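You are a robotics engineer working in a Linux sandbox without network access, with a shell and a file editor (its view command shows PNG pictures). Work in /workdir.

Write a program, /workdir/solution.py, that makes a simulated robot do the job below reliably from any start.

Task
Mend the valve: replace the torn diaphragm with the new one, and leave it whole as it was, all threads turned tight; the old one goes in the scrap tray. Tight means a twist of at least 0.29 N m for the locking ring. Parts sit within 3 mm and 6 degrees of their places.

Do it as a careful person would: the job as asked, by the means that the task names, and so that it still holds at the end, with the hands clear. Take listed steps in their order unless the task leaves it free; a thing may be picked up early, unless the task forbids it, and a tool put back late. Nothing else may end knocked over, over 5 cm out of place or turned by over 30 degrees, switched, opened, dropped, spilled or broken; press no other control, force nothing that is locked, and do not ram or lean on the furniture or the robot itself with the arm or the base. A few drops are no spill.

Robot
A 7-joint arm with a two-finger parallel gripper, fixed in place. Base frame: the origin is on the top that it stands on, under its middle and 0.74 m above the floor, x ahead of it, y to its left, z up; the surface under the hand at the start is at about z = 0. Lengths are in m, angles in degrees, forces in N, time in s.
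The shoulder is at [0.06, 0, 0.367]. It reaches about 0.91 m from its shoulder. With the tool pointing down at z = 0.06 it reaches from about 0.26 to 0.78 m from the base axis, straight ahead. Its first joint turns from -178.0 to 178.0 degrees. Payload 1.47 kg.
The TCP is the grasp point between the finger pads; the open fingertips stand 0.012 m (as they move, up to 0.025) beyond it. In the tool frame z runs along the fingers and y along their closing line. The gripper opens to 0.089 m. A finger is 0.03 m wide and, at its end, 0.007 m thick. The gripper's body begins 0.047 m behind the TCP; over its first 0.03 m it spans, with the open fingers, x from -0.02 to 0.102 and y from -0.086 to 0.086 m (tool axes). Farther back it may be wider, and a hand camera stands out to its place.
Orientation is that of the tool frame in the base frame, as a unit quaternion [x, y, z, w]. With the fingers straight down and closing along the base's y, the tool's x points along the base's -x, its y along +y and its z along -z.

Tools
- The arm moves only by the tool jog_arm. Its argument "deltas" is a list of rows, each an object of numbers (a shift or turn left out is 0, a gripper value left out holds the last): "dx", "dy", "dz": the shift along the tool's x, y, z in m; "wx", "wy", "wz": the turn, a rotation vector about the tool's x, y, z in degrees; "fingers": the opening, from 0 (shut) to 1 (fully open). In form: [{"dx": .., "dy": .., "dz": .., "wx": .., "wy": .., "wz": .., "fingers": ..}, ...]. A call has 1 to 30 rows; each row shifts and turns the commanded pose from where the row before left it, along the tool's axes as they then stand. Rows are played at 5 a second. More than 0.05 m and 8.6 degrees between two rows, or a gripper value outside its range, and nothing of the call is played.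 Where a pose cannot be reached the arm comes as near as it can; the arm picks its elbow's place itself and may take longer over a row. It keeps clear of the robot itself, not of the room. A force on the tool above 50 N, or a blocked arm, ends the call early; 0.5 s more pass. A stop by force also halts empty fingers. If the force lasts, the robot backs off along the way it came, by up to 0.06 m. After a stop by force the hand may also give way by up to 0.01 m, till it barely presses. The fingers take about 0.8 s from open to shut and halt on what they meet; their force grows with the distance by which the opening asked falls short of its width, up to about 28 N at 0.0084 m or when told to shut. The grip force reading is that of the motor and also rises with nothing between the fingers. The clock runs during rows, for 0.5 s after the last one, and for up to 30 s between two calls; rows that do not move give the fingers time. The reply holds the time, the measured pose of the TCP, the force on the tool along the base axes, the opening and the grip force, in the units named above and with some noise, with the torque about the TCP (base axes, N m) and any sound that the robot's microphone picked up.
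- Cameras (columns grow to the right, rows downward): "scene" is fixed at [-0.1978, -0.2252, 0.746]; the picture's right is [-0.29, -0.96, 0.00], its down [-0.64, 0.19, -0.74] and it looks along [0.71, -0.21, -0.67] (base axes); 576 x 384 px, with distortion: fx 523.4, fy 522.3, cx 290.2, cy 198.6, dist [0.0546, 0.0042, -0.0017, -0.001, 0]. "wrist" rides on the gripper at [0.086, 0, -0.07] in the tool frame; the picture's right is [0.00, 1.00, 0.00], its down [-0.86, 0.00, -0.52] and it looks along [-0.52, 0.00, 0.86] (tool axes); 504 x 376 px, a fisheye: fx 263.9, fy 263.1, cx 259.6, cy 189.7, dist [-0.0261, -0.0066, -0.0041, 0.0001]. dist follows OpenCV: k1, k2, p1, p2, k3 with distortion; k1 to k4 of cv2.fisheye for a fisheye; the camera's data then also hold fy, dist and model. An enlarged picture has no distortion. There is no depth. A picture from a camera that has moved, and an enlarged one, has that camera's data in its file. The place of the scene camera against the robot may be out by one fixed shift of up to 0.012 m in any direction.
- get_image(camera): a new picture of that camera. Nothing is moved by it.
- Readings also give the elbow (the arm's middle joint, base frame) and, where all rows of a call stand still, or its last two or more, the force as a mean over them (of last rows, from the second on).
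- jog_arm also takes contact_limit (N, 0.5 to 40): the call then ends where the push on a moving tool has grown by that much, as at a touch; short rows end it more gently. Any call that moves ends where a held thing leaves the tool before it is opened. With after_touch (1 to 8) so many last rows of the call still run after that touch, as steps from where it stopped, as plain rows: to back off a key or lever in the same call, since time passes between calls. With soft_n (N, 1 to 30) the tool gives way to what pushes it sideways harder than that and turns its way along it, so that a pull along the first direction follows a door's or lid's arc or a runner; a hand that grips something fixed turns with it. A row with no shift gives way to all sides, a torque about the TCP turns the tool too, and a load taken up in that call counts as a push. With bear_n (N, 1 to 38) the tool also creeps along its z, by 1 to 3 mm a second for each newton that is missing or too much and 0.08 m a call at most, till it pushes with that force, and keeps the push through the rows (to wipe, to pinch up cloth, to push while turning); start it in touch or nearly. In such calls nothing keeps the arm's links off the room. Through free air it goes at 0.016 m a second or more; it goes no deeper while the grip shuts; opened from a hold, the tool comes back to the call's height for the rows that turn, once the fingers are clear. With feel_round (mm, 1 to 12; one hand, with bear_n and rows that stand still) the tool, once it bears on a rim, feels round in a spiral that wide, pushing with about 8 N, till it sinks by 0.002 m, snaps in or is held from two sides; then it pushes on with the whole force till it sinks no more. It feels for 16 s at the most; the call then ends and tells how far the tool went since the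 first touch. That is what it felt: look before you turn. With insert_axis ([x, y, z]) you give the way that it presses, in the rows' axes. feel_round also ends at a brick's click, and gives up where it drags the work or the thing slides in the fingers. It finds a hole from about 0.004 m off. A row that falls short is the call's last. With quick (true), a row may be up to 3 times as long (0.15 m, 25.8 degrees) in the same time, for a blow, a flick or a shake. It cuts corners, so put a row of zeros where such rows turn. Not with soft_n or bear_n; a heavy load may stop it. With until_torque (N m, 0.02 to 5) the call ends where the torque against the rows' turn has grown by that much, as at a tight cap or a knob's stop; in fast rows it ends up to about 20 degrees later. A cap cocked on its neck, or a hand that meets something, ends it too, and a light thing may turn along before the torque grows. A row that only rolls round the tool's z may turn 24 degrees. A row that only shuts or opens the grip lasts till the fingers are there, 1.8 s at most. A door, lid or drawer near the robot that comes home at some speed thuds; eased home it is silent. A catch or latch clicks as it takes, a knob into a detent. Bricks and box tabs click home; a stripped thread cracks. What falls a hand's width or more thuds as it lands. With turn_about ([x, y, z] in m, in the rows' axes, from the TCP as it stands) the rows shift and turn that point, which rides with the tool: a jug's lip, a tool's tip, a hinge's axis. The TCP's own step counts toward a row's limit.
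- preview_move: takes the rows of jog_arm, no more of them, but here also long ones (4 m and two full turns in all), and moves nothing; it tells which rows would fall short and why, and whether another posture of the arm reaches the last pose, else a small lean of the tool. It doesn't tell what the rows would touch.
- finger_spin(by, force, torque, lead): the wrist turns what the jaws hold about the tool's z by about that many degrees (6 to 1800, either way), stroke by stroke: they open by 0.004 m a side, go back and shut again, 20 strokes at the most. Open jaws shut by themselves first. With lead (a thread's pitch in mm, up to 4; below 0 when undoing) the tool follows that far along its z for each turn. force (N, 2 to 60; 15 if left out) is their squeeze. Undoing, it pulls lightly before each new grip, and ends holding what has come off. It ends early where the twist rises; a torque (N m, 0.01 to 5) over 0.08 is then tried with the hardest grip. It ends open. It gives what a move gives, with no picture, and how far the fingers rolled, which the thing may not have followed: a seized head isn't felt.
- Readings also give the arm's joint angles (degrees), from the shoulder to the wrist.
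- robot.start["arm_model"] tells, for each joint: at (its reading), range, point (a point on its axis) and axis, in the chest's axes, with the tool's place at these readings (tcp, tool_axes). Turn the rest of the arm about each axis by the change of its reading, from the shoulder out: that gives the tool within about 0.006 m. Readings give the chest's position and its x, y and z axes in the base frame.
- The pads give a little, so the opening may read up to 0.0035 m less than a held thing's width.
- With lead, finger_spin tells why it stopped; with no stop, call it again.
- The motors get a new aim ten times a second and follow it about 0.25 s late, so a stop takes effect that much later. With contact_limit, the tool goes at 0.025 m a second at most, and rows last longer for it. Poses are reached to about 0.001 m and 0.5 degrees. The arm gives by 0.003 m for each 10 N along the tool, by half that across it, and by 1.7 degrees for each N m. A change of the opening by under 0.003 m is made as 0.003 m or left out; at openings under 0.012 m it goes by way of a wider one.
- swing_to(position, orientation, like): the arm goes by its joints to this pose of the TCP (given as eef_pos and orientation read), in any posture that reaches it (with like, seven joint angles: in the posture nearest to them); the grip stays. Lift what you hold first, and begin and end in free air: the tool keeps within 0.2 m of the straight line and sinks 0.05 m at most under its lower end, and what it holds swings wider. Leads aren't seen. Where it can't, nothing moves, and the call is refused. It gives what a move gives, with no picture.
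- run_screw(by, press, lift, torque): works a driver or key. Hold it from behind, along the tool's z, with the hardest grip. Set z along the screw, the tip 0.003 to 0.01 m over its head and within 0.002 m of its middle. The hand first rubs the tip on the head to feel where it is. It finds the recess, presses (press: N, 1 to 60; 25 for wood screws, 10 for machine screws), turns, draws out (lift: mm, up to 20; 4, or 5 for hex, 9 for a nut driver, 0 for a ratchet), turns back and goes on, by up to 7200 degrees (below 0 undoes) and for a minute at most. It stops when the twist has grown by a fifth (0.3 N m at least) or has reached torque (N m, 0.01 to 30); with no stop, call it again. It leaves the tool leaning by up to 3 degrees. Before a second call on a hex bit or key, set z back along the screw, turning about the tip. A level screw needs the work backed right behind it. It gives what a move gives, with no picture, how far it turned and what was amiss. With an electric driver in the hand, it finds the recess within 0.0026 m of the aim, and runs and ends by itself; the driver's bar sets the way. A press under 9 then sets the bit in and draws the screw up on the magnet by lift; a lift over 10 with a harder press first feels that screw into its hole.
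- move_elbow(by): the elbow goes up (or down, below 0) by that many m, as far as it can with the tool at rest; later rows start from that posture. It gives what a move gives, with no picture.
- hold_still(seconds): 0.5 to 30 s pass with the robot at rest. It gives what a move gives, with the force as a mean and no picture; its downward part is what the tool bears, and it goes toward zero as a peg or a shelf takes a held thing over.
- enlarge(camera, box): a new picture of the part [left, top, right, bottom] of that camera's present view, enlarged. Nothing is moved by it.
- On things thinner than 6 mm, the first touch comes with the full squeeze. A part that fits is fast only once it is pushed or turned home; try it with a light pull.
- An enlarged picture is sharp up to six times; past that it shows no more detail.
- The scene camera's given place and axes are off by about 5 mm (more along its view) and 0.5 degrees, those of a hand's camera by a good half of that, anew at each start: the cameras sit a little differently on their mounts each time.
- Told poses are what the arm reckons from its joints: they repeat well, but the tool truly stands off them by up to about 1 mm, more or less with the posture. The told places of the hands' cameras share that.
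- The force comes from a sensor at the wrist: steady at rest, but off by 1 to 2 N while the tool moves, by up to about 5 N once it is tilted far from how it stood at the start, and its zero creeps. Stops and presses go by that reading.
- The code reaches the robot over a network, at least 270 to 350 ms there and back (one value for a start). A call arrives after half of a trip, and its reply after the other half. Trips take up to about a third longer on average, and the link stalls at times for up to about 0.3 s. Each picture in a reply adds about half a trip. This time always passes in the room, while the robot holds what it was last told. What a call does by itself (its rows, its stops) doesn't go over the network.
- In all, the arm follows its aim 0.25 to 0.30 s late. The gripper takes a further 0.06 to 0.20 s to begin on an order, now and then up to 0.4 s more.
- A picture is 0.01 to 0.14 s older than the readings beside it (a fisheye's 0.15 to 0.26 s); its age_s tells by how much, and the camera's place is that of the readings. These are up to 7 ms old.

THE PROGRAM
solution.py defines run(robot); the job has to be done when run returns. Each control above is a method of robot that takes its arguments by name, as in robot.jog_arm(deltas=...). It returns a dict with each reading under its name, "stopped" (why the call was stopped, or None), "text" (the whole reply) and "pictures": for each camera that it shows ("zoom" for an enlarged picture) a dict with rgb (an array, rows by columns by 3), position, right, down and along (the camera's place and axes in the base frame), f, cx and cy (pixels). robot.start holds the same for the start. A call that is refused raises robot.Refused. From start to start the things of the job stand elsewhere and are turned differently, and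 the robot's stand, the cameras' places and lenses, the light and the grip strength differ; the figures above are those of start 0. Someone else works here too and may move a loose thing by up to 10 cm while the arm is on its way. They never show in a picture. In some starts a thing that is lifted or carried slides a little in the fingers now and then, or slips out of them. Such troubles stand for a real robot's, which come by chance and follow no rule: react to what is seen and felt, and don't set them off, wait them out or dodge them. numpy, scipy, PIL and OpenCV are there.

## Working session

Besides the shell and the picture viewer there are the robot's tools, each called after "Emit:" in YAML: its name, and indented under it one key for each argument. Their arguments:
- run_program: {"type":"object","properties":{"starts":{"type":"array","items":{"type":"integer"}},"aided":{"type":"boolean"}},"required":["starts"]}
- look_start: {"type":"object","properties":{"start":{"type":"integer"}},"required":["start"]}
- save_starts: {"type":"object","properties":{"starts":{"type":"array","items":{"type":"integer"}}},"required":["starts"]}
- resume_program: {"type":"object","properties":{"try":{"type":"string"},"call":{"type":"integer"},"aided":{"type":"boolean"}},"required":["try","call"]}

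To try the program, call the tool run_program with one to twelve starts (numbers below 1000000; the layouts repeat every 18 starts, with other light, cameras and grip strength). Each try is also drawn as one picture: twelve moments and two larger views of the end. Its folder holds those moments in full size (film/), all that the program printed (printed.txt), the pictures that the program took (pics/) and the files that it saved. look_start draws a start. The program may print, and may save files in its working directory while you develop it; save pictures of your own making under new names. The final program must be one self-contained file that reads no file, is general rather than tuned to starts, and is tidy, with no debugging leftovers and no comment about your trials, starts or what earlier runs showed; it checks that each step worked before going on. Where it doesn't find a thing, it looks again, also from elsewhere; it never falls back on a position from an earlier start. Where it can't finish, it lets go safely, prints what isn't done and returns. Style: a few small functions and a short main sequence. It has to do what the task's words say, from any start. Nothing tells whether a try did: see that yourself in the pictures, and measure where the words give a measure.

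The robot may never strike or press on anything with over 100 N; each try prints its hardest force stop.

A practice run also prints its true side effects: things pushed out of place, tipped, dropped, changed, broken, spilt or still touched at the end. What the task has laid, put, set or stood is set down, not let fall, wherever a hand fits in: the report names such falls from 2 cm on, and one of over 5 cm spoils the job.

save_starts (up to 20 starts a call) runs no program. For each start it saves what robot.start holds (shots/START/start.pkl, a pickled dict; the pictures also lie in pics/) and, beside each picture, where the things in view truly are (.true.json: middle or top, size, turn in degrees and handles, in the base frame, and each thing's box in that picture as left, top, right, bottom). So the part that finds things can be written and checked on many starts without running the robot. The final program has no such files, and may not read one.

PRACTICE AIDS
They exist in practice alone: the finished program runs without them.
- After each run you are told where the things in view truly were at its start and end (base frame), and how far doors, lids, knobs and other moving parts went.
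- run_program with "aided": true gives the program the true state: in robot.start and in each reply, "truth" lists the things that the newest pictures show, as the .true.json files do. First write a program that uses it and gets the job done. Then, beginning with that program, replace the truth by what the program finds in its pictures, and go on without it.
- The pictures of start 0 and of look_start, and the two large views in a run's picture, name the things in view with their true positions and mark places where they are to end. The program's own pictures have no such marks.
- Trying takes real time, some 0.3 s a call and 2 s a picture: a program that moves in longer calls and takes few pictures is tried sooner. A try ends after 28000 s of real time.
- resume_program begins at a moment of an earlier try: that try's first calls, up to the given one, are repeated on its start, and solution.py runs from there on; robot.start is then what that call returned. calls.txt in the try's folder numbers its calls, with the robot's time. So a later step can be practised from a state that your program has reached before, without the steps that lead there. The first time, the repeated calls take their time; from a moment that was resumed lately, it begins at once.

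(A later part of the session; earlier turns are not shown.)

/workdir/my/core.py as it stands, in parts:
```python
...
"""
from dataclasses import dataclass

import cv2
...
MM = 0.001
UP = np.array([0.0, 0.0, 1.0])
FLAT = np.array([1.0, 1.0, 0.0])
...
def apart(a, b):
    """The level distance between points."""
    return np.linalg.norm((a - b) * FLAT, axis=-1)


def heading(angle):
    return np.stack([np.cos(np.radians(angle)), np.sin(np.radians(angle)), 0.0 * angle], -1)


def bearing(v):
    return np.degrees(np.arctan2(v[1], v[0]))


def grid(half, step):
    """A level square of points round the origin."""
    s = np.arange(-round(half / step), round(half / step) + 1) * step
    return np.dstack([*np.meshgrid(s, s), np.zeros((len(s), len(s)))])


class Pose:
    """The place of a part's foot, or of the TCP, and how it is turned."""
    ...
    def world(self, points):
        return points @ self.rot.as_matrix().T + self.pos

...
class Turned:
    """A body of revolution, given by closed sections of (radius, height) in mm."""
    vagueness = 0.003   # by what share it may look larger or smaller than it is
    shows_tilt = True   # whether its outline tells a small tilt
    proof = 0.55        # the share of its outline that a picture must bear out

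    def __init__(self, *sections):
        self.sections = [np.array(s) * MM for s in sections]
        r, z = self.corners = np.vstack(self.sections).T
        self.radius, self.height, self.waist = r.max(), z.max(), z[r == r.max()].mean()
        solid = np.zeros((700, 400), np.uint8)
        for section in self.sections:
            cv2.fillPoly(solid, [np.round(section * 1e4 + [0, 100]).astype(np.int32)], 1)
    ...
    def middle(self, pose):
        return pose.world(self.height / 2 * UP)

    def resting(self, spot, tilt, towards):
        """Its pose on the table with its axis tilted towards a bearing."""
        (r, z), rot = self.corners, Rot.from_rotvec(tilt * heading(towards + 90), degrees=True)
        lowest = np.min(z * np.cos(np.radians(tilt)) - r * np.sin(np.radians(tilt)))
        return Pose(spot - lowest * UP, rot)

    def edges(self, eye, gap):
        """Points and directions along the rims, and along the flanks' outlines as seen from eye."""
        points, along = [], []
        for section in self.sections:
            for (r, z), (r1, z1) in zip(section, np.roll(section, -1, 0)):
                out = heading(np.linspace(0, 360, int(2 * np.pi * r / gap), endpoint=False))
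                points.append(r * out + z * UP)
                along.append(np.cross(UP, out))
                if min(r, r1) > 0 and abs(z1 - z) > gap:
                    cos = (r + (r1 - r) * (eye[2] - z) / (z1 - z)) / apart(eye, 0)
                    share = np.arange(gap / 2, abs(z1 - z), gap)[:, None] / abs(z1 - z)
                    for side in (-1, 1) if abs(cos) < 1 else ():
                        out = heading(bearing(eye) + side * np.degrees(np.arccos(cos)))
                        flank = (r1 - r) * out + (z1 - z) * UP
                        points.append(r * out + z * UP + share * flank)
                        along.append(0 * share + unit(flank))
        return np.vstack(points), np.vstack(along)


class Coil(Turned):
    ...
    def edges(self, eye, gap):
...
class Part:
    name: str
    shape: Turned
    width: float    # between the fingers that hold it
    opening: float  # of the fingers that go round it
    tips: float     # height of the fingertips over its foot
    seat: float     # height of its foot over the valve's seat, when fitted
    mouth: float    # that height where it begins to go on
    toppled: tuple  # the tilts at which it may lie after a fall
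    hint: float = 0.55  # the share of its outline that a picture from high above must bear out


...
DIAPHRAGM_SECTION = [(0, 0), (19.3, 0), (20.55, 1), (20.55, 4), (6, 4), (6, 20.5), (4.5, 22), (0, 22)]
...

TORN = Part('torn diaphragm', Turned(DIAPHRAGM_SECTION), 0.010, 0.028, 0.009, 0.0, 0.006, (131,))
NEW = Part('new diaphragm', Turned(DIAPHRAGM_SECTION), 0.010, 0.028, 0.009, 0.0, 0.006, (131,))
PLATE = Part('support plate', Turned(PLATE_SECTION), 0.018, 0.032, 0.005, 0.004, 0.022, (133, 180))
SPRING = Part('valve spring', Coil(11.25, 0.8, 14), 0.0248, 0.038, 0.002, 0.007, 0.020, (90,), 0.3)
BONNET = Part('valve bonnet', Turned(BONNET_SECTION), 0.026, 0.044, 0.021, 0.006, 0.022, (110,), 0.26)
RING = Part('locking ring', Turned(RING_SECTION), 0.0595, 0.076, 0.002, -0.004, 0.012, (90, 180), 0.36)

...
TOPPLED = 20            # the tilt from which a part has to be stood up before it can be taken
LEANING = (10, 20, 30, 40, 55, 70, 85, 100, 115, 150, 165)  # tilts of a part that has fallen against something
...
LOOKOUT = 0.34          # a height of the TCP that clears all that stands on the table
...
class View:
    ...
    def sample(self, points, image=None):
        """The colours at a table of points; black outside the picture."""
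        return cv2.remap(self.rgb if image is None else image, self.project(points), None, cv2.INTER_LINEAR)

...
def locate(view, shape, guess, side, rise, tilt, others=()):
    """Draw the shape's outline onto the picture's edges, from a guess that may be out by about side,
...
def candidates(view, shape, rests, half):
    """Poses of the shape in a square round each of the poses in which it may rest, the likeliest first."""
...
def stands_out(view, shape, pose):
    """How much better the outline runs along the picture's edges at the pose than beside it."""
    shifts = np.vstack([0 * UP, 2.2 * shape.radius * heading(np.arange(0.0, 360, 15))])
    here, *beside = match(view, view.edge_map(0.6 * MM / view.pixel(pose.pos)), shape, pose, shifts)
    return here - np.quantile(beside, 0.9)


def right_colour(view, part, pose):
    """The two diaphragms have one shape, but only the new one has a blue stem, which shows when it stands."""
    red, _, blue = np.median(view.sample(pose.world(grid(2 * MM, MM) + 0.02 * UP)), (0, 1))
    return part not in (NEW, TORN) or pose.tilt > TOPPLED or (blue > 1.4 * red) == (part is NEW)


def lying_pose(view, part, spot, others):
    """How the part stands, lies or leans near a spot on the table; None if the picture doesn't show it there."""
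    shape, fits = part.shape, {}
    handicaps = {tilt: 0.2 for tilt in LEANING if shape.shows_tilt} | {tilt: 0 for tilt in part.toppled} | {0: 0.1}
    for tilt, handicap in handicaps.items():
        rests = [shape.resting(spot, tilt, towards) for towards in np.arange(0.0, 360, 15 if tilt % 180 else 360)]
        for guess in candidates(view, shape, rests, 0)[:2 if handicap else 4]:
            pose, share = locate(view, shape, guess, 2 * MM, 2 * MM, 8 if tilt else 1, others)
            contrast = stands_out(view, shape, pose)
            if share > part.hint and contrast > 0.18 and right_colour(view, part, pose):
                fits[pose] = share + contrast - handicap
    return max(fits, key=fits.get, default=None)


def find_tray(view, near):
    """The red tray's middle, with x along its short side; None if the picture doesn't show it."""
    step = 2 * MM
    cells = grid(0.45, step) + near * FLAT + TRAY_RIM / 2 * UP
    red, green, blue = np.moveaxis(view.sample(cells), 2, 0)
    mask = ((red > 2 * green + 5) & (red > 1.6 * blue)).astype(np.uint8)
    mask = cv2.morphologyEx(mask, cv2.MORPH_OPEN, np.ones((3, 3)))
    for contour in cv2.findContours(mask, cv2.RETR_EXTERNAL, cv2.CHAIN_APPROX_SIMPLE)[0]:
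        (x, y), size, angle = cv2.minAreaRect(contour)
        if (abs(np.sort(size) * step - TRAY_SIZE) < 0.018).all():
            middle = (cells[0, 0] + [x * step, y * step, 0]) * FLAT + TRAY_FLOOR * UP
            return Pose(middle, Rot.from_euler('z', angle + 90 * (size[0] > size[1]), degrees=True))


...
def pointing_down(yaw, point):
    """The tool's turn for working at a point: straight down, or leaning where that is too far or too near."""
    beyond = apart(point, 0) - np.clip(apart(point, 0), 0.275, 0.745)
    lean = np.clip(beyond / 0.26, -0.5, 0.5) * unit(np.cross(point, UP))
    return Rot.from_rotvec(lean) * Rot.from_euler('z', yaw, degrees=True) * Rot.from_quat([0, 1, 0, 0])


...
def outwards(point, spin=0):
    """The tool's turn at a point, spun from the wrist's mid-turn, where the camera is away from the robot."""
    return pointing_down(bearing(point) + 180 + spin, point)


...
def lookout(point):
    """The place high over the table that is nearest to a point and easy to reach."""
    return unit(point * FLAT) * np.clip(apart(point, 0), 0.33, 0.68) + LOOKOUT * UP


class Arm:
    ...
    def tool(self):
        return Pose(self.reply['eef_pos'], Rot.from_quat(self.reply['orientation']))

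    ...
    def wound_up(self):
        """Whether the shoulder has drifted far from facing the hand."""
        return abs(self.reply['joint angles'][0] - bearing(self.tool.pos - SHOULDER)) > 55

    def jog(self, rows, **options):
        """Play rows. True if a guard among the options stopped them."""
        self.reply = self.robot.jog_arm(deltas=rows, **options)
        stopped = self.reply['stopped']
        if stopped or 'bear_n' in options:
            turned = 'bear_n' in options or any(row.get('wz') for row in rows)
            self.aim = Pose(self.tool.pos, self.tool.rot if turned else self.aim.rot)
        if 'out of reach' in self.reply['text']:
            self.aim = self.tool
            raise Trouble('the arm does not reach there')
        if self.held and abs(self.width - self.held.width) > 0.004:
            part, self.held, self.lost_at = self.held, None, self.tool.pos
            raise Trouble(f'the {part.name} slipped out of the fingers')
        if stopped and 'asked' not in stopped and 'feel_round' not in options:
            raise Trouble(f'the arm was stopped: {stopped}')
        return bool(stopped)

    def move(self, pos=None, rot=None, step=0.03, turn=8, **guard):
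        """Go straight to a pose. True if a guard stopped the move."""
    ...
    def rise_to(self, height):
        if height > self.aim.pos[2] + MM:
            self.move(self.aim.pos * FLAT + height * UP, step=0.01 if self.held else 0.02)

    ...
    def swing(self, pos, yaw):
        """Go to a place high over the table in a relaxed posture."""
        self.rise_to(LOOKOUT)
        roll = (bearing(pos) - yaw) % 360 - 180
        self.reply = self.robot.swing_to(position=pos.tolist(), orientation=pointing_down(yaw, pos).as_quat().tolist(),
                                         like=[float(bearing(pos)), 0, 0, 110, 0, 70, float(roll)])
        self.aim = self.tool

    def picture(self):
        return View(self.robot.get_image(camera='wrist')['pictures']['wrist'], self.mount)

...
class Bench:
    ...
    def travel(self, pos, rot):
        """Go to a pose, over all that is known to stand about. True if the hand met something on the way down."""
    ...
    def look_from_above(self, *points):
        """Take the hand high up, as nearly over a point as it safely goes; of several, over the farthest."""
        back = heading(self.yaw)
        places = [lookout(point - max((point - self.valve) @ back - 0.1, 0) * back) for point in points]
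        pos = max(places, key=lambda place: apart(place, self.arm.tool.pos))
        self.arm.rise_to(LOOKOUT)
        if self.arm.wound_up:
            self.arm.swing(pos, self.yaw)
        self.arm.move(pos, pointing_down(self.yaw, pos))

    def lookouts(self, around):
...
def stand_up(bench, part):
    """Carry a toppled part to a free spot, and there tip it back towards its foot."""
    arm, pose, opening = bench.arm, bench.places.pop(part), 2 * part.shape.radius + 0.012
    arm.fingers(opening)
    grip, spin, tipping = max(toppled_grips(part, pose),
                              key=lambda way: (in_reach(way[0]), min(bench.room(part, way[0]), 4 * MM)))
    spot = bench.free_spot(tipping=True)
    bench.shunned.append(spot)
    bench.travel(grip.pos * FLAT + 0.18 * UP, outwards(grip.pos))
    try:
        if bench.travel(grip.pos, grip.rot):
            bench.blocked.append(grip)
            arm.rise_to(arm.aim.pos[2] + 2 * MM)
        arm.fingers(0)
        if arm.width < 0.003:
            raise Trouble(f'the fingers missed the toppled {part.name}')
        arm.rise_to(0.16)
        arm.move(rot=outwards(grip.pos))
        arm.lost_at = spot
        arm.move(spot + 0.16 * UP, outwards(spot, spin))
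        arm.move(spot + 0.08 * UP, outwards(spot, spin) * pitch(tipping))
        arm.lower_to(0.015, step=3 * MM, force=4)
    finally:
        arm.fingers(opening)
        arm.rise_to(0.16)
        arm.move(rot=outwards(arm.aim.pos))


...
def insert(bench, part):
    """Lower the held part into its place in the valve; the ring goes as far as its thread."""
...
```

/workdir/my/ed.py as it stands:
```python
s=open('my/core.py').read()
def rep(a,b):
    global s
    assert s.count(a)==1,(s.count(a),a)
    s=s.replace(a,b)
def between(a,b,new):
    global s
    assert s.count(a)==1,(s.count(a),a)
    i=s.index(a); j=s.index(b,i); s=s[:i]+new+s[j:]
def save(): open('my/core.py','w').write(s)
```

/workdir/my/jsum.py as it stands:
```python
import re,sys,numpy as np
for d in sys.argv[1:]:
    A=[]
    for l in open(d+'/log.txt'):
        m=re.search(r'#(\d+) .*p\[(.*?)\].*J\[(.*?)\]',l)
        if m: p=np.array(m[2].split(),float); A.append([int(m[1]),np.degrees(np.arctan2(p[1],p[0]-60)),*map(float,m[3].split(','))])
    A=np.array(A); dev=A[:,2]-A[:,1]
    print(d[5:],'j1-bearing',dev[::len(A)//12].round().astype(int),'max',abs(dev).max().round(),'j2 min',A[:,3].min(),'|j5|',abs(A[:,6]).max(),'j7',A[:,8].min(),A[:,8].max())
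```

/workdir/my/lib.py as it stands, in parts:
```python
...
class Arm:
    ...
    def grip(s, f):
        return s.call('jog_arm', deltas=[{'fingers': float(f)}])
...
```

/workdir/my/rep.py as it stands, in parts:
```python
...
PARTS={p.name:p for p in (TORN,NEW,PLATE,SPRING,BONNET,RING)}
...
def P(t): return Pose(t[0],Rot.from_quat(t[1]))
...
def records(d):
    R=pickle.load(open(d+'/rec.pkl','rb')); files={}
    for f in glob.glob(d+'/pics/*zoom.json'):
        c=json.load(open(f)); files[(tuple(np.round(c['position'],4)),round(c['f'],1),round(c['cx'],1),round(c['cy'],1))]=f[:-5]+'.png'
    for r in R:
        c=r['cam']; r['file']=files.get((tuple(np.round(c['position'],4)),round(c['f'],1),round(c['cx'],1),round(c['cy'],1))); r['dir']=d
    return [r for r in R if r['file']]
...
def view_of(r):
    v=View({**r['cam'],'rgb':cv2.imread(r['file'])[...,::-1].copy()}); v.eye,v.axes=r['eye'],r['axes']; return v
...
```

View /tmp/a.png

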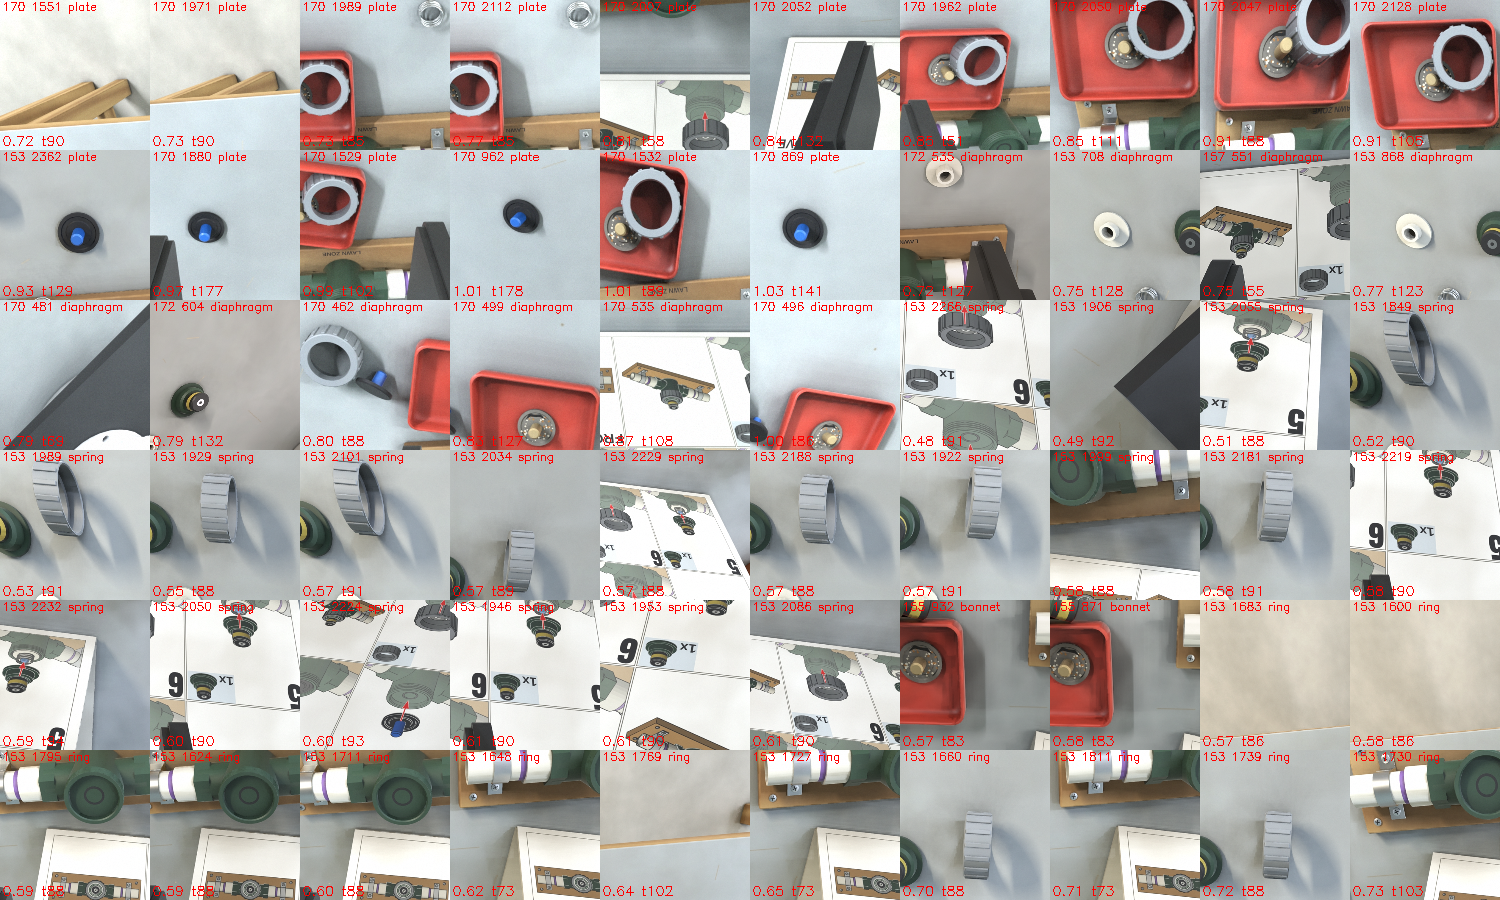

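```bash
cd /workdir; cat > /tmp/v4.py <<'EOF'
import sys; sys.path.insert(0,'my')
from rep import *
import collections
out=collections.defaultdict(list)
for d in sorted(glob.glob('runs/029_*')+glob.glob('runs/03*_*')):
    seen=set()
    for r in records(d):
        if r['name'] not in('support plate','new diaphragm','torn diaphragm') or not r['truth'] or r['share']<0.4 or r['n'] in seen or r['who'][0]=='look_at_load': continue
        part=PARTS[r['name']]; p=P(r['pose']); t=r['truth']
        if apart(part.shape.middle(p),np.array(t['centre']))>0.004 or abs(p.tilt-t['tilt'])>10: continue
        seen.add(r['n']); v=view_of(r)
        g=np.median(v.sample(p.world(0.015*heading(np.arange(0.0,360,15))[None]+0.002*UP)))
        out[r['name'],r['who'][0]=='lying_pose'].append((g,g/np.median(v.rgb),d[5:],r['n']))
for k,v in out.items():
    a=np.array([x[:2] for x in v]); print(k,len(v),'abs',np.quantile(a[:,0],[0,.01,.5,.99,1]).round(),'rel',np.quantile(a[:,1],[0,.01,.5,.99,1]).round(2))
EOF
python3 /tmp/v4.py
```

```text
('new diaphragm', False) 242 abs [26. 27. 43. 65. 69.] rel [0.17 0.21 0.3  0.62 0.63]
('support plate', False) 472 abs [ 79.  90. 187. 254. 255.] rel [0.73 0.81 1.25 2.52 2.69]
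('torn diaphragm', False) 81 abs [ 65.  68.  97. 144. 150.] rel [0.9  0.97 1.34 1.89 1.93]
('support plate', True) 235 abs [122. 154. 223. 255. 255.] rel [0.76 0.87 1.25 1.56 1.65]
('new diaphragm', True) 125 abs [ 0. 29. 51. 73. 83.] rel [0.   0.18 0.28 0.61 0.71]
```

```bash
cd /workdir; cat > /tmp/e.py <<'EOF'
exec(open('my/ed.py').read())
between("    def resting(self, spot, tilt, towards):","    def edges(self, eye, gap):\n        \"\"\"Points",
'''    def dip(self, tilt):
        """How far it reaches below the middle of its foot when tilted."""
        r, z = self.corners
        return np.max(r * np.sin(np.radians(tilt)) - z * np.cos(np.radians(tilt)))

    def resting(self, spot, tilt, towards):
        """Its pose on the table with its axis tilted towards a bearing."""
        return Pose(spot + self.dip(tilt) * UP, Rot.from_rotvec(tilt * heading(towards + 90), degrees=True))

''')
rep("    proof = 0.55        # the share","    proof = 0.5         # the share")
rep("    hint: float = 0.55  # the share of its outline that a picture from high above must bear out\n",
    "    hint: float     # the likeness that it must have in a picture from high above\n")
rep("TORN = Part('torn diaphragm', Turned(DIAPHRAGM_SECTION), 0.010, 0.028, 0.009, 0.0, 0.006, (131,))","TORN = Part('torn diaphragm', Turned(DIAPHRAGM_SECTION), 0.010, 0.028, 0.009, 0.0, 0.006, (131,), 0.77)")
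rep("NEW = Part('new diaphragm', Turned(DIAPHRAGM_SECTION), 0.010, 0.028, 0.009, 0.0, 0.006, (131,))","NEW = Part('new diaphragm', Turned(DIAPHRAGM_SECTION), 0.010, 0.028, 0.009, 0.0, 0.006, (131,), 0.77)")
rep("(133, 180))","(133, 180), 0.82)")
rep("(90,), 0.3)","(90,), 0.58)")
rep("(110,), 0.26)","(110,), 0.6)")
rep("(90, 180), 0.36)","(90, 180), 0.65)")
between("def right_colour(view, part, pose):","def find_tray(",
'''def right_colour(view, part, pose):
    """The flat parts are alike in shape, but the plate is pale, and the new diaphragm is dark with a blue stem."""
    flange = pose.world(0.015 * heading(np.arange(0.0, 360, 15)) + 0.002 * UP)
    shade = np.median(view.sample(flange[None])) / np.median(view.rgb)
    red, _, blue = np.median(view.sample(pose.world(grid(2 * MM, MM) + 0.02 * UP)), (0, 1))
    if part in (NEW, TORN) and pose.tilt < TOPPLED:
        return (blue > 1.4 * red) == (part is NEW)
    return shade > 0.5 if part is PLATE else shade < 0.85 or part is not NEW


def lying_pose(view, part, spot, others):
    """How the part stands, lies or leans near a spot on the table; None if the picture doesn't show it there."""
    shape, fits = part.shape, {}
    handicaps = {tilt: 0.2 for tilt in LEANING if shape.shows_tilt} | {tilt: 0 for tilt in part.toppled} | {0: 0.05}
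    for tilt, handicap in handicaps.items():
        rests = [shape.resting(spot, tilt, towards) for towards in np.arange(0.0, 360, 15 if tilt % 180 else 360)]
        for guess in candidates(view, shape, rests, 0)[:2 if handicap else 4]:
            pose, share = locate(view, shape, guess, 2 * MM, 2 * MM, 8 if tilt else 1, others)
            contrast = stands_out(view, shape, pose)
            sunk = max(shape.dip(pose.tilt) - pose.pos[2] - 0.5 * MM, 0)
            likeness = share + contrast - handicap - 80 * sunk
            if likeness > part.hint and contrast > 0.18 and right_colour(view, part, pose):
                fits[pose] = likeness
    return max(fits, key=fits.get, default=None)


''')
between("        \"\"\"Whether the shoulder has drifted","\n    def jog(",
'''        """Whether the upper arm or the forearm has rolled far from the relaxed posture."""
        return max(abs(self.reply['joint angles'][joint]) for joint in (2, 4)) > 25
''')
rep('''        """Go to a place high over the table in a relaxed posture."""
        self.rise_to(LOOKOUT)
''','''        """Go to a place high over the table in a relaxed posture, after rising as far as this posture allows."""
        with suppress(Trouble):
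            self.rise_to(LOOKOUT)
''')
rep("from dataclasses import dataclass\n","from contextlib import suppress\nfrom dataclasses import dataclass\n")
rep('''        self.arm.rise_to(LOOKOUT)
        if self.arm.wound_up:
            self.arm.swing(pos, self.yaw)
''','''        if self.arm.wound_up:
            self.arm.swing(lookout(self.arm.tool.pos), self.yaw)
        self.arm.rise_to(LOOKOUT)
''')
rep("    bench.travel(grip.pos * FLAT + 0.18 * UP, outwards(grip.pos))\n","    arm.swing(lookout(grip.pos), bearing(grip.pos) + 180)\n    bench.travel(grip.pos * FLAT + 0.18 * UP, outwards(grip.pos))\n")
save()
EOF
python3 /tmp/e.py; python3 my/jsum.py runs/034_*; grep -h " swing" runs/034_*/log.txt | cut -c1-200 | head -30; grep -hB1 -A0 "contact_limit=4 " runs/034_*/log.txt | grep -v "contact_limit=4" | grep -o "p\[[^]]* \(79\|80\)\.[0-9]\].*J\[.*\]" | sed 's/ w.*J/ J/' | awk -F'[][]' '{split($4,j,","); if(j[2]>58||j[3]>30||j[3]<-30) print}' | head -30
```

```text
034_start168 j1-bearing [  4   4 -12 -10 -16 -28 -42 -16 -18  13  22  37   2] max 59.0 j2 min -39.0 |j5| 63.0 j7 -90.0 146.0
034_start169 j1-bearing [  0  -4  -5  -2  -9 -11   1  -3  25  19  30  24  -5] max 71.0 j2 min -32.0 |j5| 167.0 j7 -173.0 154.0
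034_start170 j1-bearing [ -1  -7  -3   4 -22 -20   3  -7  -4 -14  -2  -6 -16] max 111.0 j2 min -61.0 |j5| 53.0 j7 -145.0 156.0
034_start171 j1-bearing [  1  -5 -20 -17 -27   1   5 -23 -15 -22   2   3   5] max 58.0 j2 min -41.0 |j5| 59.0 j7 -105.0 153.0
034_start172 j1-bearing [ -2 -10   2   5  23  18   5  42  11 137   4  30   0] max 140.0 j2 min -86.0 |j5| 165.0 j7 -147.0 141.0
034_start173 j1-bearing [ -7  -3  -7  -5 -28 -21 -31  -1  -4   1   1 -15  -9] max 72.0 j2 min -34.0 |j5| 175.0 j7 -116.0 148.0
   #2 t16.0 swing  p[412.7 -271.0 399.9] w88.7 F[-0.1, -0.1, -0.3] M0.01 J[-39, -6, 1, 112, 0, 74, 94]  
   #941 t1550.5 swing  p[436.8 -263.6 339.9] w16.0 F[1.2, 1.1, -1.1] M-0.04 J[-36, -2, 1, 117, 0, 64, 96]  
   #1 t14.9 swing  p[363.5 -240.2 400.3] w88.7 F[-0.1, 0.1, -0.2] M0.0 J[-38, -17, 0, 123, 0, 74, 99]  
   #707 t1275.7 swing  p[229.6 -423.1 339.5] w50.8 F[-0.8, 0.0, 0.3] M0.01 J[-66, -3, -1, 118, 0, 64, 69]  
   #1 t11.4 swing  p[359.5 -241.0 400.0] w88.8 F[-0.1, 0.2, 0.0] M0.0 J[-40, -18, 1, 123, 0, 75, 99]  
   #832 t1581.4 swing  p[264.4 -505.7 340.6] w50.8 F[-0.9, 0.3, -0.1] M0.04 J[-65, 13, -2, 97, 0, 68, 70]  
   #1255 t2407.0 swing  p[168.7 -421.0 340.1] w15.8 F[-0.3, -1.3, -0.1] M0.05 J[-77, -7, 1, 122, 0, 64, 63]  NOTE stops so far: 1, the hardest at 50 N
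   #1282 t2492.0 swing  p[278.4 -341.2 339.6] w68.6 F[-0.4, -1.7, -0.2] M0.06 J[-60, -12, 3, 128, 0, 64, 81]  NOTE stops so far: 1, the hardest at 50 N
   #1517 t2922.8 swing  p[290.7 -407.7 340.7] w50.5 F[-0.7, -3.1, -0.9] M0.03 J[-95, 0, 35, 115, 0, 65, 77]  NOTE stops so far: 1, the hardest at 50 N
   #1 t15.9 swing  p[366.3 -239.1 399.9] w88.9 F[0.1, 0.1, 0.4] M0.01 J[-37, -17, 0, 122, 0, 74, 99]  
   #466 t836.7 swing  p[365.2 -333.2 340.1] w53.2 F[-0.4, -0.6, 0.2] M0.01 J[-47, -3, 0, 119, 0, 64, 89]  
   #914 t1599.1 swing  p[230.6 -453.4 339.8] w35.7 F[-0.2, -0.7, -0.2] M0.0 J[-73, 2, 3, 111, 0, 65, 68]  
   #1 t12.3 swing  p[294.4 -304.3 400.3] w88.8 F[0.0, -0.3, -0.1] M0.01 J[-54, -18, 1, 123, 0, 75, 86]  
   #1308 t1993.9 swing  p[299.9 -330.3 340.1] w15.9 F[-0.9, 0.5, 0.5] M0.03 J[-57, -11, 3, 127, 0, 64, 84]  
   #1623 t2543.3 swing  p[144.6 -464.6 339.8] w50.8 F[-0.7, 0.2, 0.4] M0.03 J[-66, 0, -12, 114, 0, 65, 59]  
   #1 t10.9 swing  p[434.2 -305.3 399.9] w88.7 F[-0.1, 0.4, 0.0] M0.0 J[-46, 0, 7, 104, 0, 75, 97]  
   #643 t1189.9 swing  p[419.9 -355.2 340.2] w16.0 F[-0.1, 0.1, 0.5] M0.01 J[-45, 6, 1, 107, 0, 66, 92]  
p[425.6 -408.6 79.7] J[-78, 42, 31, 107, -34, 39, -101]
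```

```bash
cd /workdir; cat > /tmp/e.py <<'EOF'
exec(open('my/ed.py').read())
between("        roll = (bearing(pos) - yaw) % 360 - 180\n","    def picture(self):",
'''        rot, roll = pointing_down(yaw, pos), (bearing(pos) - yaw) % 360 - 180
        try:
            self.reply = self.robot.swing_to(position=pos.tolist(), orientation=rot.as_quat().tolist(),
                                             like=[float(bearing(pos)), 0, 0, 110, 0, 70, float(roll)])
            self.aim = self.tool
        except self.robot.Refused:
            self.move(pos, rot)

''')
save()
EOF
python3 /tmp/e.py; cp my/core.py solution.py; python3 -c "import solution"; awk 'length>120' solution.py
```

```text
(no output)
```

Emit:
run_program:
  starts: [200,201,202,203,204,205,206,207,208,209,210,211]

```text
start 200: the program ran to its end; ended at 787 s after 493 calls; force stops 0; side effects: none; picture: runs/035_start200/film.png
truly, at the start (base frame, m): new diaphragm middle [0.271, -0.383, 0.011], turned 173.0 degrees; valve bonnet middle [0.375, -0.304, 0.093], turned -45.0 degrees; locking ring middle [0.375, -0.304, 0.074], turned -45.0 degrees; valve scrap top [0.556, -0.521, 0.004], turned 119.0 degrees; leaflet middle [0.482, -0.086, 0.133], turned -42.0 degrees; scrap tray middle [0.556, -0.521, 0.012], turned 119.0 degrees
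truly, at the end (base frame, m): valve bonnet middle [0.374, -0.304, 0.093], turned -45.0 degrees; locking ring middle [0.375, -0.304, 0.074], turned -77.0 degrees; torn diaphragm middle [0.547, -0.506, 0.015], turned -45.0 degrees; valve scrap top [0.556, -0.521, 0.004], turned 119.0 degrees; leaflet middle [0.482, -0.086, 0.133], turned -42.0 degrees; scrap tray middle [0.556, -0.521, 0.012], turned 119.0 degrees
The valve is mended.

start 201: the program ran to its end; ended at 773 s after 460 calls; force stops 0; side effects: none; picture: runs/035_start201/film.png
truly, at the start (base frame, m): new diaphragm middle [0.319, -0.234, 0.011], turned -110.0 degrees; valve bonnet middle [0.375, -0.163, 0.093], turned -45.0 degrees; locking ring middle [0.375, -0.163, 0.074], turned -45.0 degrees; valve scrap top [0.487, -0.381, 0.004], turned -160.0 degrees; leaflet middle [0.529, -0.051, 0.133], turned -39.0 degrees; scrap tray middle [0.487, -0.381, 0.012], turned -160.0 degrees
truly, at the end (base frame, m): valve bonnet middle [0.374, -0.163, 0.093], turned -45.0 degrees; locking ring middle [0.375, -0.163, 0.074], turned -74.0 degrees; torn diaphragm middle [0.489, -0.378, 0.015], turned -45.0 degrees; valve scrap top [0.487, -0.382, 0.004], turned -160.0 degrees; leaflet middle [0.529, -0.051, 0.133], turned -39.0 degrees; scrap tray middle [0.487, -0.382, 0.012], turned -160.0 degrees
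The valve is mended.

start 202: the program ran to its end; ended at 822 s after 479 calls; force stops 0; side effects: none; picture: runs/035_start202/film.png
truly, at the start (base frame, m): new diaphragm middle [0.499, -0.553, 0.011], turned -130.0 degrees; valve bonnet middle [0.481, -0.269, 0.093], turned -45.0 degrees; locking ring middle [0.481, -0.269, 0.074], turned -45.0 degrees; valve scrap top [0.693, -0.41, 0.004], turned -45.0 degrees; leaflet middle [0.703, -0.122, 0.133], turned -47.0 degrees; clay plant pot middle [0.347, 0.304, 0.07], turned -115.0 degrees
truly, at the end (base frame, m): valve bonnet middle [0.481, -0.269, 0.093], turned -24.0 degrees; locking ring middle [0.481, -0.269, 0.074], turned -74.0 degrees; torn diaphragm middle [0.669, -0.4, 0.015], turned -49.0 degrees; valve scrap top [0.693, -0.41, 0.004], turned -45.0 degrees; leaflet middle [0.703, -0.122, 0.133], turned -47.0 degrees; scrap tray middle [0.693, -0.41, 0.012], turned -45.0 degrees
Trying again, as the valve bonnet slipped out of the fingers.
The valve is mended.

start 203: the program ran to its end; ended at 757 s after 482 calls; force stops 0; side effects: none; picture: runs/035_start203/film.png
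truly, at the start (base frame, m): new diaphragm middle [0.54, -0.448, 0.011], turned -155.0 degrees; valve bonnet middle [0.481, -0.269, 0.093], turned -45.0 degrees; locking ring middle [0.481, -0.269, 0.074], turned -45.0 degrees; valve scrap top [0.693, -0.41, 0.004], turned -45.0 degrees
truly, at the end (base frame, m): valve bonnet middle [0.481, -0.269, 0.093], turned -45.0 degrees; locking ring middle [0.481, -0.269, 0.074], turned -83.0 degrees; torn diaphragm middle [0.67, -0.4, 0.015], turned -48.0 degrees; valve scrap top [0.693, -0.41, 0.004], turned -45.0 degrees; leaflet middle [0.687, -0.086, 0.133], turned -50.0 degrees; scrap tray middle [0.693, -0.41, 0.012], turned -45.0 degrees
The valve is mended.

start 204: the program ran to its end; ended at 802 s after 487 calls; force stops 0; side effects: none; picture: runs/035_start204/film.png
truly, at the start (base frame, m): new diaphragm middle [0.442, -0.396, 0.011], turned 119.0 degrees; valve bonnet middle [0.445, -0.233, 0.093], turned -45.0 degrees; locking ring middle [0.445, -0.233, 0.074], turned -45.0 degrees; valve scrap top [0.601, -0.361, 0.004], turned 143.0 degrees; leaflet middle [0.617, -0.043, 0.133], turned -32.0 degrees; scrap tray middle [0.601, -0.361, 0.012], turned 143.0 degrees
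truly, at the end (base frame, m): valve bonnet middle [0.445, -0.234, 0.093], turned -44.0 degrees; locking ring middle [0.445, -0.233, 0.074], turned -75.0 degrees; torn diaphragm middle [0.603, -0.357, 0.015], turned -45.0 degrees; valve scrap top [0.601, -0.361, 0.004], turned 143.0 degrees; leaflet middle [0.617, -0.043, 0.133], turned -32.0 degrees; scrap tray middle [0.601, -0.361, 0.012], turned 143.0 degrees
The valve is mended.

start 205: the program ran to its end; ended at 973 s after 584 calls; force stops 0; side effects: none; picture: runs/035_start205/film.png
truly, at the start (base frame, m): new diaphragm middle [0.52, -0.428, 0.011], turned -96.0 degrees; valve bonnet middle [0.41, -0.198, 0.093], turned -45.0 degrees; locking ring middle [0.41, -0.198, 0.074], turned -45.0 degrees; valve scrap top [0.622, -0.34, 0.004], turned -45.0 degrees; leaflet middle [0.477, 0.023, 0.133], turned -35.0 degrees
truly, at the end (base frame, m): new diaphragm middle [0.41, -0.198, 0.077], turned -100.0 degrees; support plate middle [0.424, -0.258, 0.021], turned 6.0 degrees; valve spring middle [0.335, -0.303, 0.007], turned -45.0 degrees; valve bonnet middle [0.245, -0.29, 0.021], turned -45.0 degrees; locking ring middle [0.365, -0.437, 0.012], turned 111.0 degrees; torn diaphragm middle [0.625, -0.337, 0.015], turned -45.0 degrees; valve scrap top [0.623, -0.34, 0.004], turned -45.0 degrees; leaflet middle [0.477, 0.023, 0.133], turned -35.0 degrees; scrap tray middle [0.623, -0.34, 0.012], turned -45.0 degrees
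Trying again, as the support plate slipped out of the fingers.
Trying again, as the support plate cannot be found.
Trying again, as the support plate cannot be found.
Stopped, as the support plate cannot be found. Not done: fit the support plate, fit the valve spring, fit the valve bonnet, fit the locking ring.

start 206: the program ran to its end; ended at 795 s after 488 calls; force stops 0; side effects: none; picture: runs/035_start206/film.png
truly, at the start (base frame, m): new diaphragm middle [0.533, -0.365, 0.011], turned 47.0 degrees; valve bonnet middle [0.41, -0.198, 0.093], turned -45.0 degrees; locking ring middle [0.41, -0.198, 0.074], turned -45.0 degrees; valve scrap top [0.361, -0.303, 0.004], turned -58.0 degrees; leaflet middle [0.588, -0.07, 0.133], turned -49.0 degrees; scrap tray middle [0.361, -0.303, 0.012], turned -58.0 degrees
truly, at the end (base frame, m): valve bonnet middle [0.41, -0.199, 0.093], turned -45.0 degrees; locking ring middle [0.41, -0.198, 0.074], turned -106.0 degrees; torn diaphragm middle [0.365, -0.3, 0.015], turned -45.0 degrees; valve scrap top [0.361, -0.304, 0.004], turned -58.0 degrees; scrap tray middle [0.361, -0.304, 0.012], turned -58.0 degrees; leaflet middle [0.588, -0.07, 0.133], turned -49.0 degrees
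The valve is mended.

start 207: the program ran to its end; ended at 781 s after 493 calls; force stops 0; side effects: none; picture: runs/035_start207/film.png
truly, at the start (base frame, m): new diaphragm middle [0.354, -0.369, 0.011], turned -10.0 degrees; valve bonnet middle [0.41, -0.198, 0.093], turned -45.0 degrees; locking ring middle [0.41, -0.198, 0.074], turned -45.0 degrees; valve scrap top [0.622, -0.34, 0.004], turned -45.0 degrees; leaflet middle [0.468, 0.032, 0.133], turned -56.0 degrees
truly, at the end (base frame, m): valve bonnet middle [0.41, -0.198, 0.093], turned -45.0 degrees; locking ring middle [0.41, -0.198, 0.074], turned -77.0 degrees; torn diaphragm middle [0.625, -0.337, 0.015], turned -45.0 degrees; valve scrap top [0.623, -0.34, 0.004], turned -45.0 degrees; leaflet middle [0.468, 0.032, 0.133], turned -56.0 degrees; scrap tray middle [0.623, -0.34, 0.012], turned -45.0 degrees
The valve is mended.

start 208: the program ran to its end; ended at 736 s after 459 calls; force stops 0; side effects: none; picture: runs/035_start208/film.png
truly, at the start (base frame, m): new diaphragm middle [0.415, -0.479, 0.011], turned 57.0 degrees; valve bonnet middle [0.339, -0.269, 0.093], turned -45.0 degrees; locking ring middle [0.339, -0.269, 0.074], turned -45.0 degrees; valve scrap top [0.551, -0.41, 0.004], turned -45.0 degrees; leaflet middle [0.533, -0.099, 0.133], turned -44.0 degrees
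truly, at the end (base frame, m): valve bonnet middle [0.34, -0.269, 0.093], turned -45.0 degrees; locking ring middle [0.339, -0.269, 0.074], turned -74.0 degrees; torn diaphragm middle [0.554, -0.409, 0.015], turned -45.0 degrees; valve scrap top [0.552, -0.411, 0.004], turned -45.0 degrees; leaflet middle [0.533, -0.099, 0.133], turned -44.0 degrees; scrap tray middle [0.552, -0.411, 0.012], turned -45.0 degrees
The valve is mended.

start 209: the program ran to its end; ended at 835 s after 484 calls; force stops 0; side effects: none; picture: runs/035_start209/film.png
truly, at the start (base frame, m): new diaphragm middle [0.499, -0.44, 0.011], turned -176.0 degrees; valve bonnet middle [0.481, -0.269, 0.093], turned -45.0 degrees; locking ring middle [0.481, -0.269, 0.074], turned -45.0 degrees; valve scrap top [0.693, -0.41, 0.004], turned -45.0 degrees; leaflet middle [0.614, -0.038, 0.133], turned -58.0 degrees
truly, at the end (base frame, m): valve bonnet middle [0.481, -0.269, 0.093], turned -45.0 degrees; locking ring middle [0.481, -0.269, 0.074], turned -77.0 degrees; torn diaphragm middle [0.668, -0.401, 0.015], turned -47.0 degrees; valve scrap top [0.693, -0.41, 0.004], turned -45.0 degrees; leaflet middle [0.614, -0.038, 0.133], turned -58.0 degrees; scrap tray middle [0.693, -0.41, 0.012], turned -45.0 degrees
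The valve is mended.

start 210: the program ran to its end; ended at 693 s after 420 calls; force stops 0; side effects: none; picture: runs/035_start210/film.png
truly, at the start (base frame, m): new diaphragm middle [0.356, -0.394, 0.011], turned 122.0 degrees; valve bonnet middle [0.375, -0.163, 0.093], turned -45.0 degrees; locking ring middle [0.375, -0.163, 0.074], turned -45.0 degrees; valve scrap top [0.587, -0.304, 0.004], turned -45.0 degrees
truly, at the end (base frame, m): valve bonnet middle [0.375, -0.163, 0.093], turned -45.0 degrees; locking ring middle [0.375, -0.163, 0.074], turned -77.0 degrees; torn diaphragm middle [0.59, -0.301, 0.015], turned -45.0 degrees; valve scrap top [0.587, -0.304, 0.004], turned -45.0 degrees; leaflet middle [0.591, -0.045, 0.133], turned -44.0 degrees; scrap tray middle [0.587, -0.304, 0.012], turned -45.0 degrees
The valve is mended.

start 211: the program ran to its end; ended at 808 s after 516 calls; force stops 0; side effects: none; picture: runs/035_start211/film.png
truly, at the start (base frame, m): new diaphragm middle [0.416, -0.19, 0.011], turned -90.0 degrees; valve bonnet middle [0.304, -0.233, 0.093], turned -45.0 degrees; locking ring middle [0.304, -0.233, 0.074], turned -45.0 degrees; valve scrap top [0.516, -0.375, 0.004], turned -45.0 degrees; leaflet middle [0.554, -0.095, 0.133], turned -39.0 degrees; scrap tray middle [0.516, -0.375, 0.012], turned -45.0 degrees
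truly, at the end (base frame, m): valve bonnet middle [0.304, -0.234, 0.093], turned -45.0 degrees; locking ring middle [0.304, -0.233, 0.074], turned -74.0 degrees; torn diaphragm middle [0.519, -0.373, 0.015], turned -45.0 degrees; valve scrap top [0.516, -0.375, 0.004], turned -45.0 degrees; leaflet middle [0.554, -0.095, 0.133], turned -39.0 degrees; scrap tray middle [0.516, -0.375, 0.012], turned -45.0 degrees
The valve is mended.
```

View /workdir/runs/035_start205/film.png

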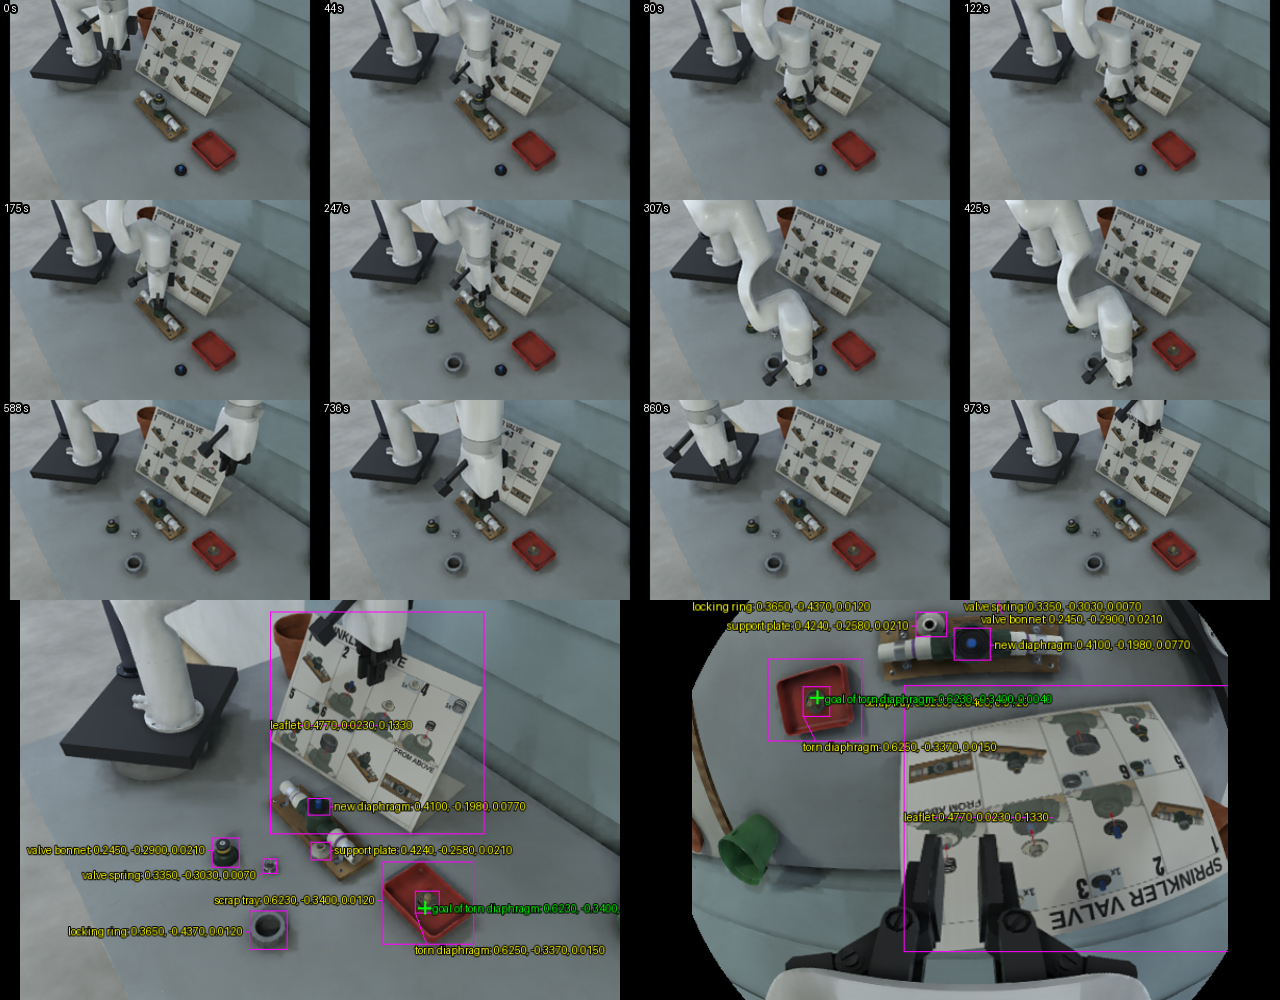

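View /workdir/runs/035_start202/film.png

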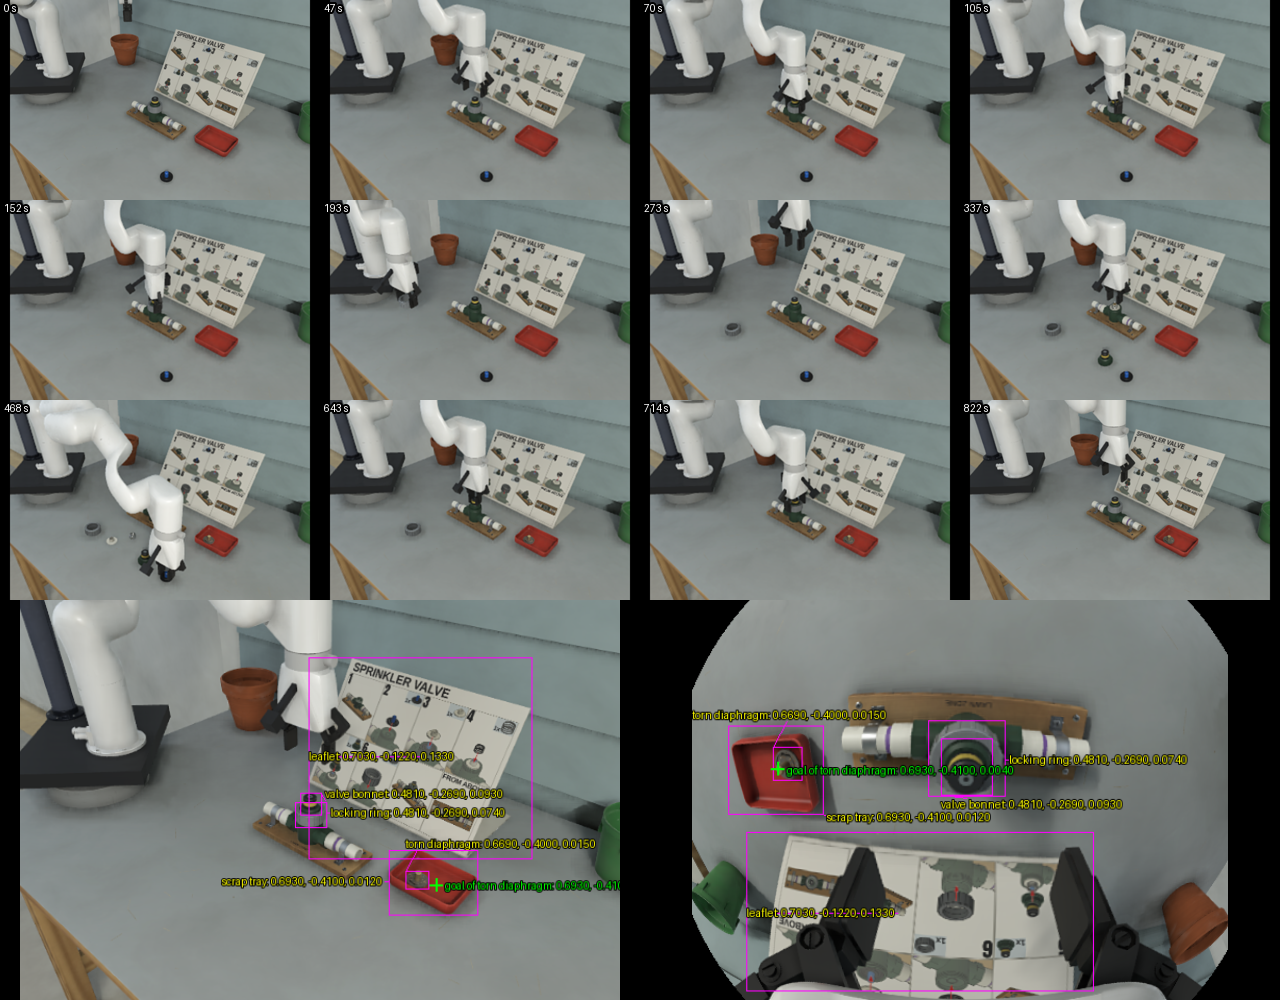

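```bash
cd /workdir; ls runs/035_start205/pics | grep png | sort -n | awk -F_ '$1>250' | tr '\n' ' ' | sed 's/_zoom.png//g'
```

```text
252 255_wrist.png 259 268 271 273 282 297 299 301 307 313 315 317 329 331 333 335 338 340 342 344 347 349 351 353 355 357 361 363 365 367 369 371 373 375 377 379 382 384 386 388 390 392 394 396 399 401 404 406 408 411 413 415 417 421 423 425 427 430 432 434 437 440 442 444 446 448 450 452 454 456 458 461 463 465 467 469 471 473 475 477 479 481 483 486 488 490 493 495 497 500 502 504 506 508 510 513 515 518 520 522 524 527 529 531 533 537 539 541 543 546 548 550 552 556 558 560 562 564 566 568 570 573 575 577 579 581 584 587 589 591 593 595 597 600 602 604 606 609 611 614 616 618 620 623 625 627 629 633 635 637 639 
```

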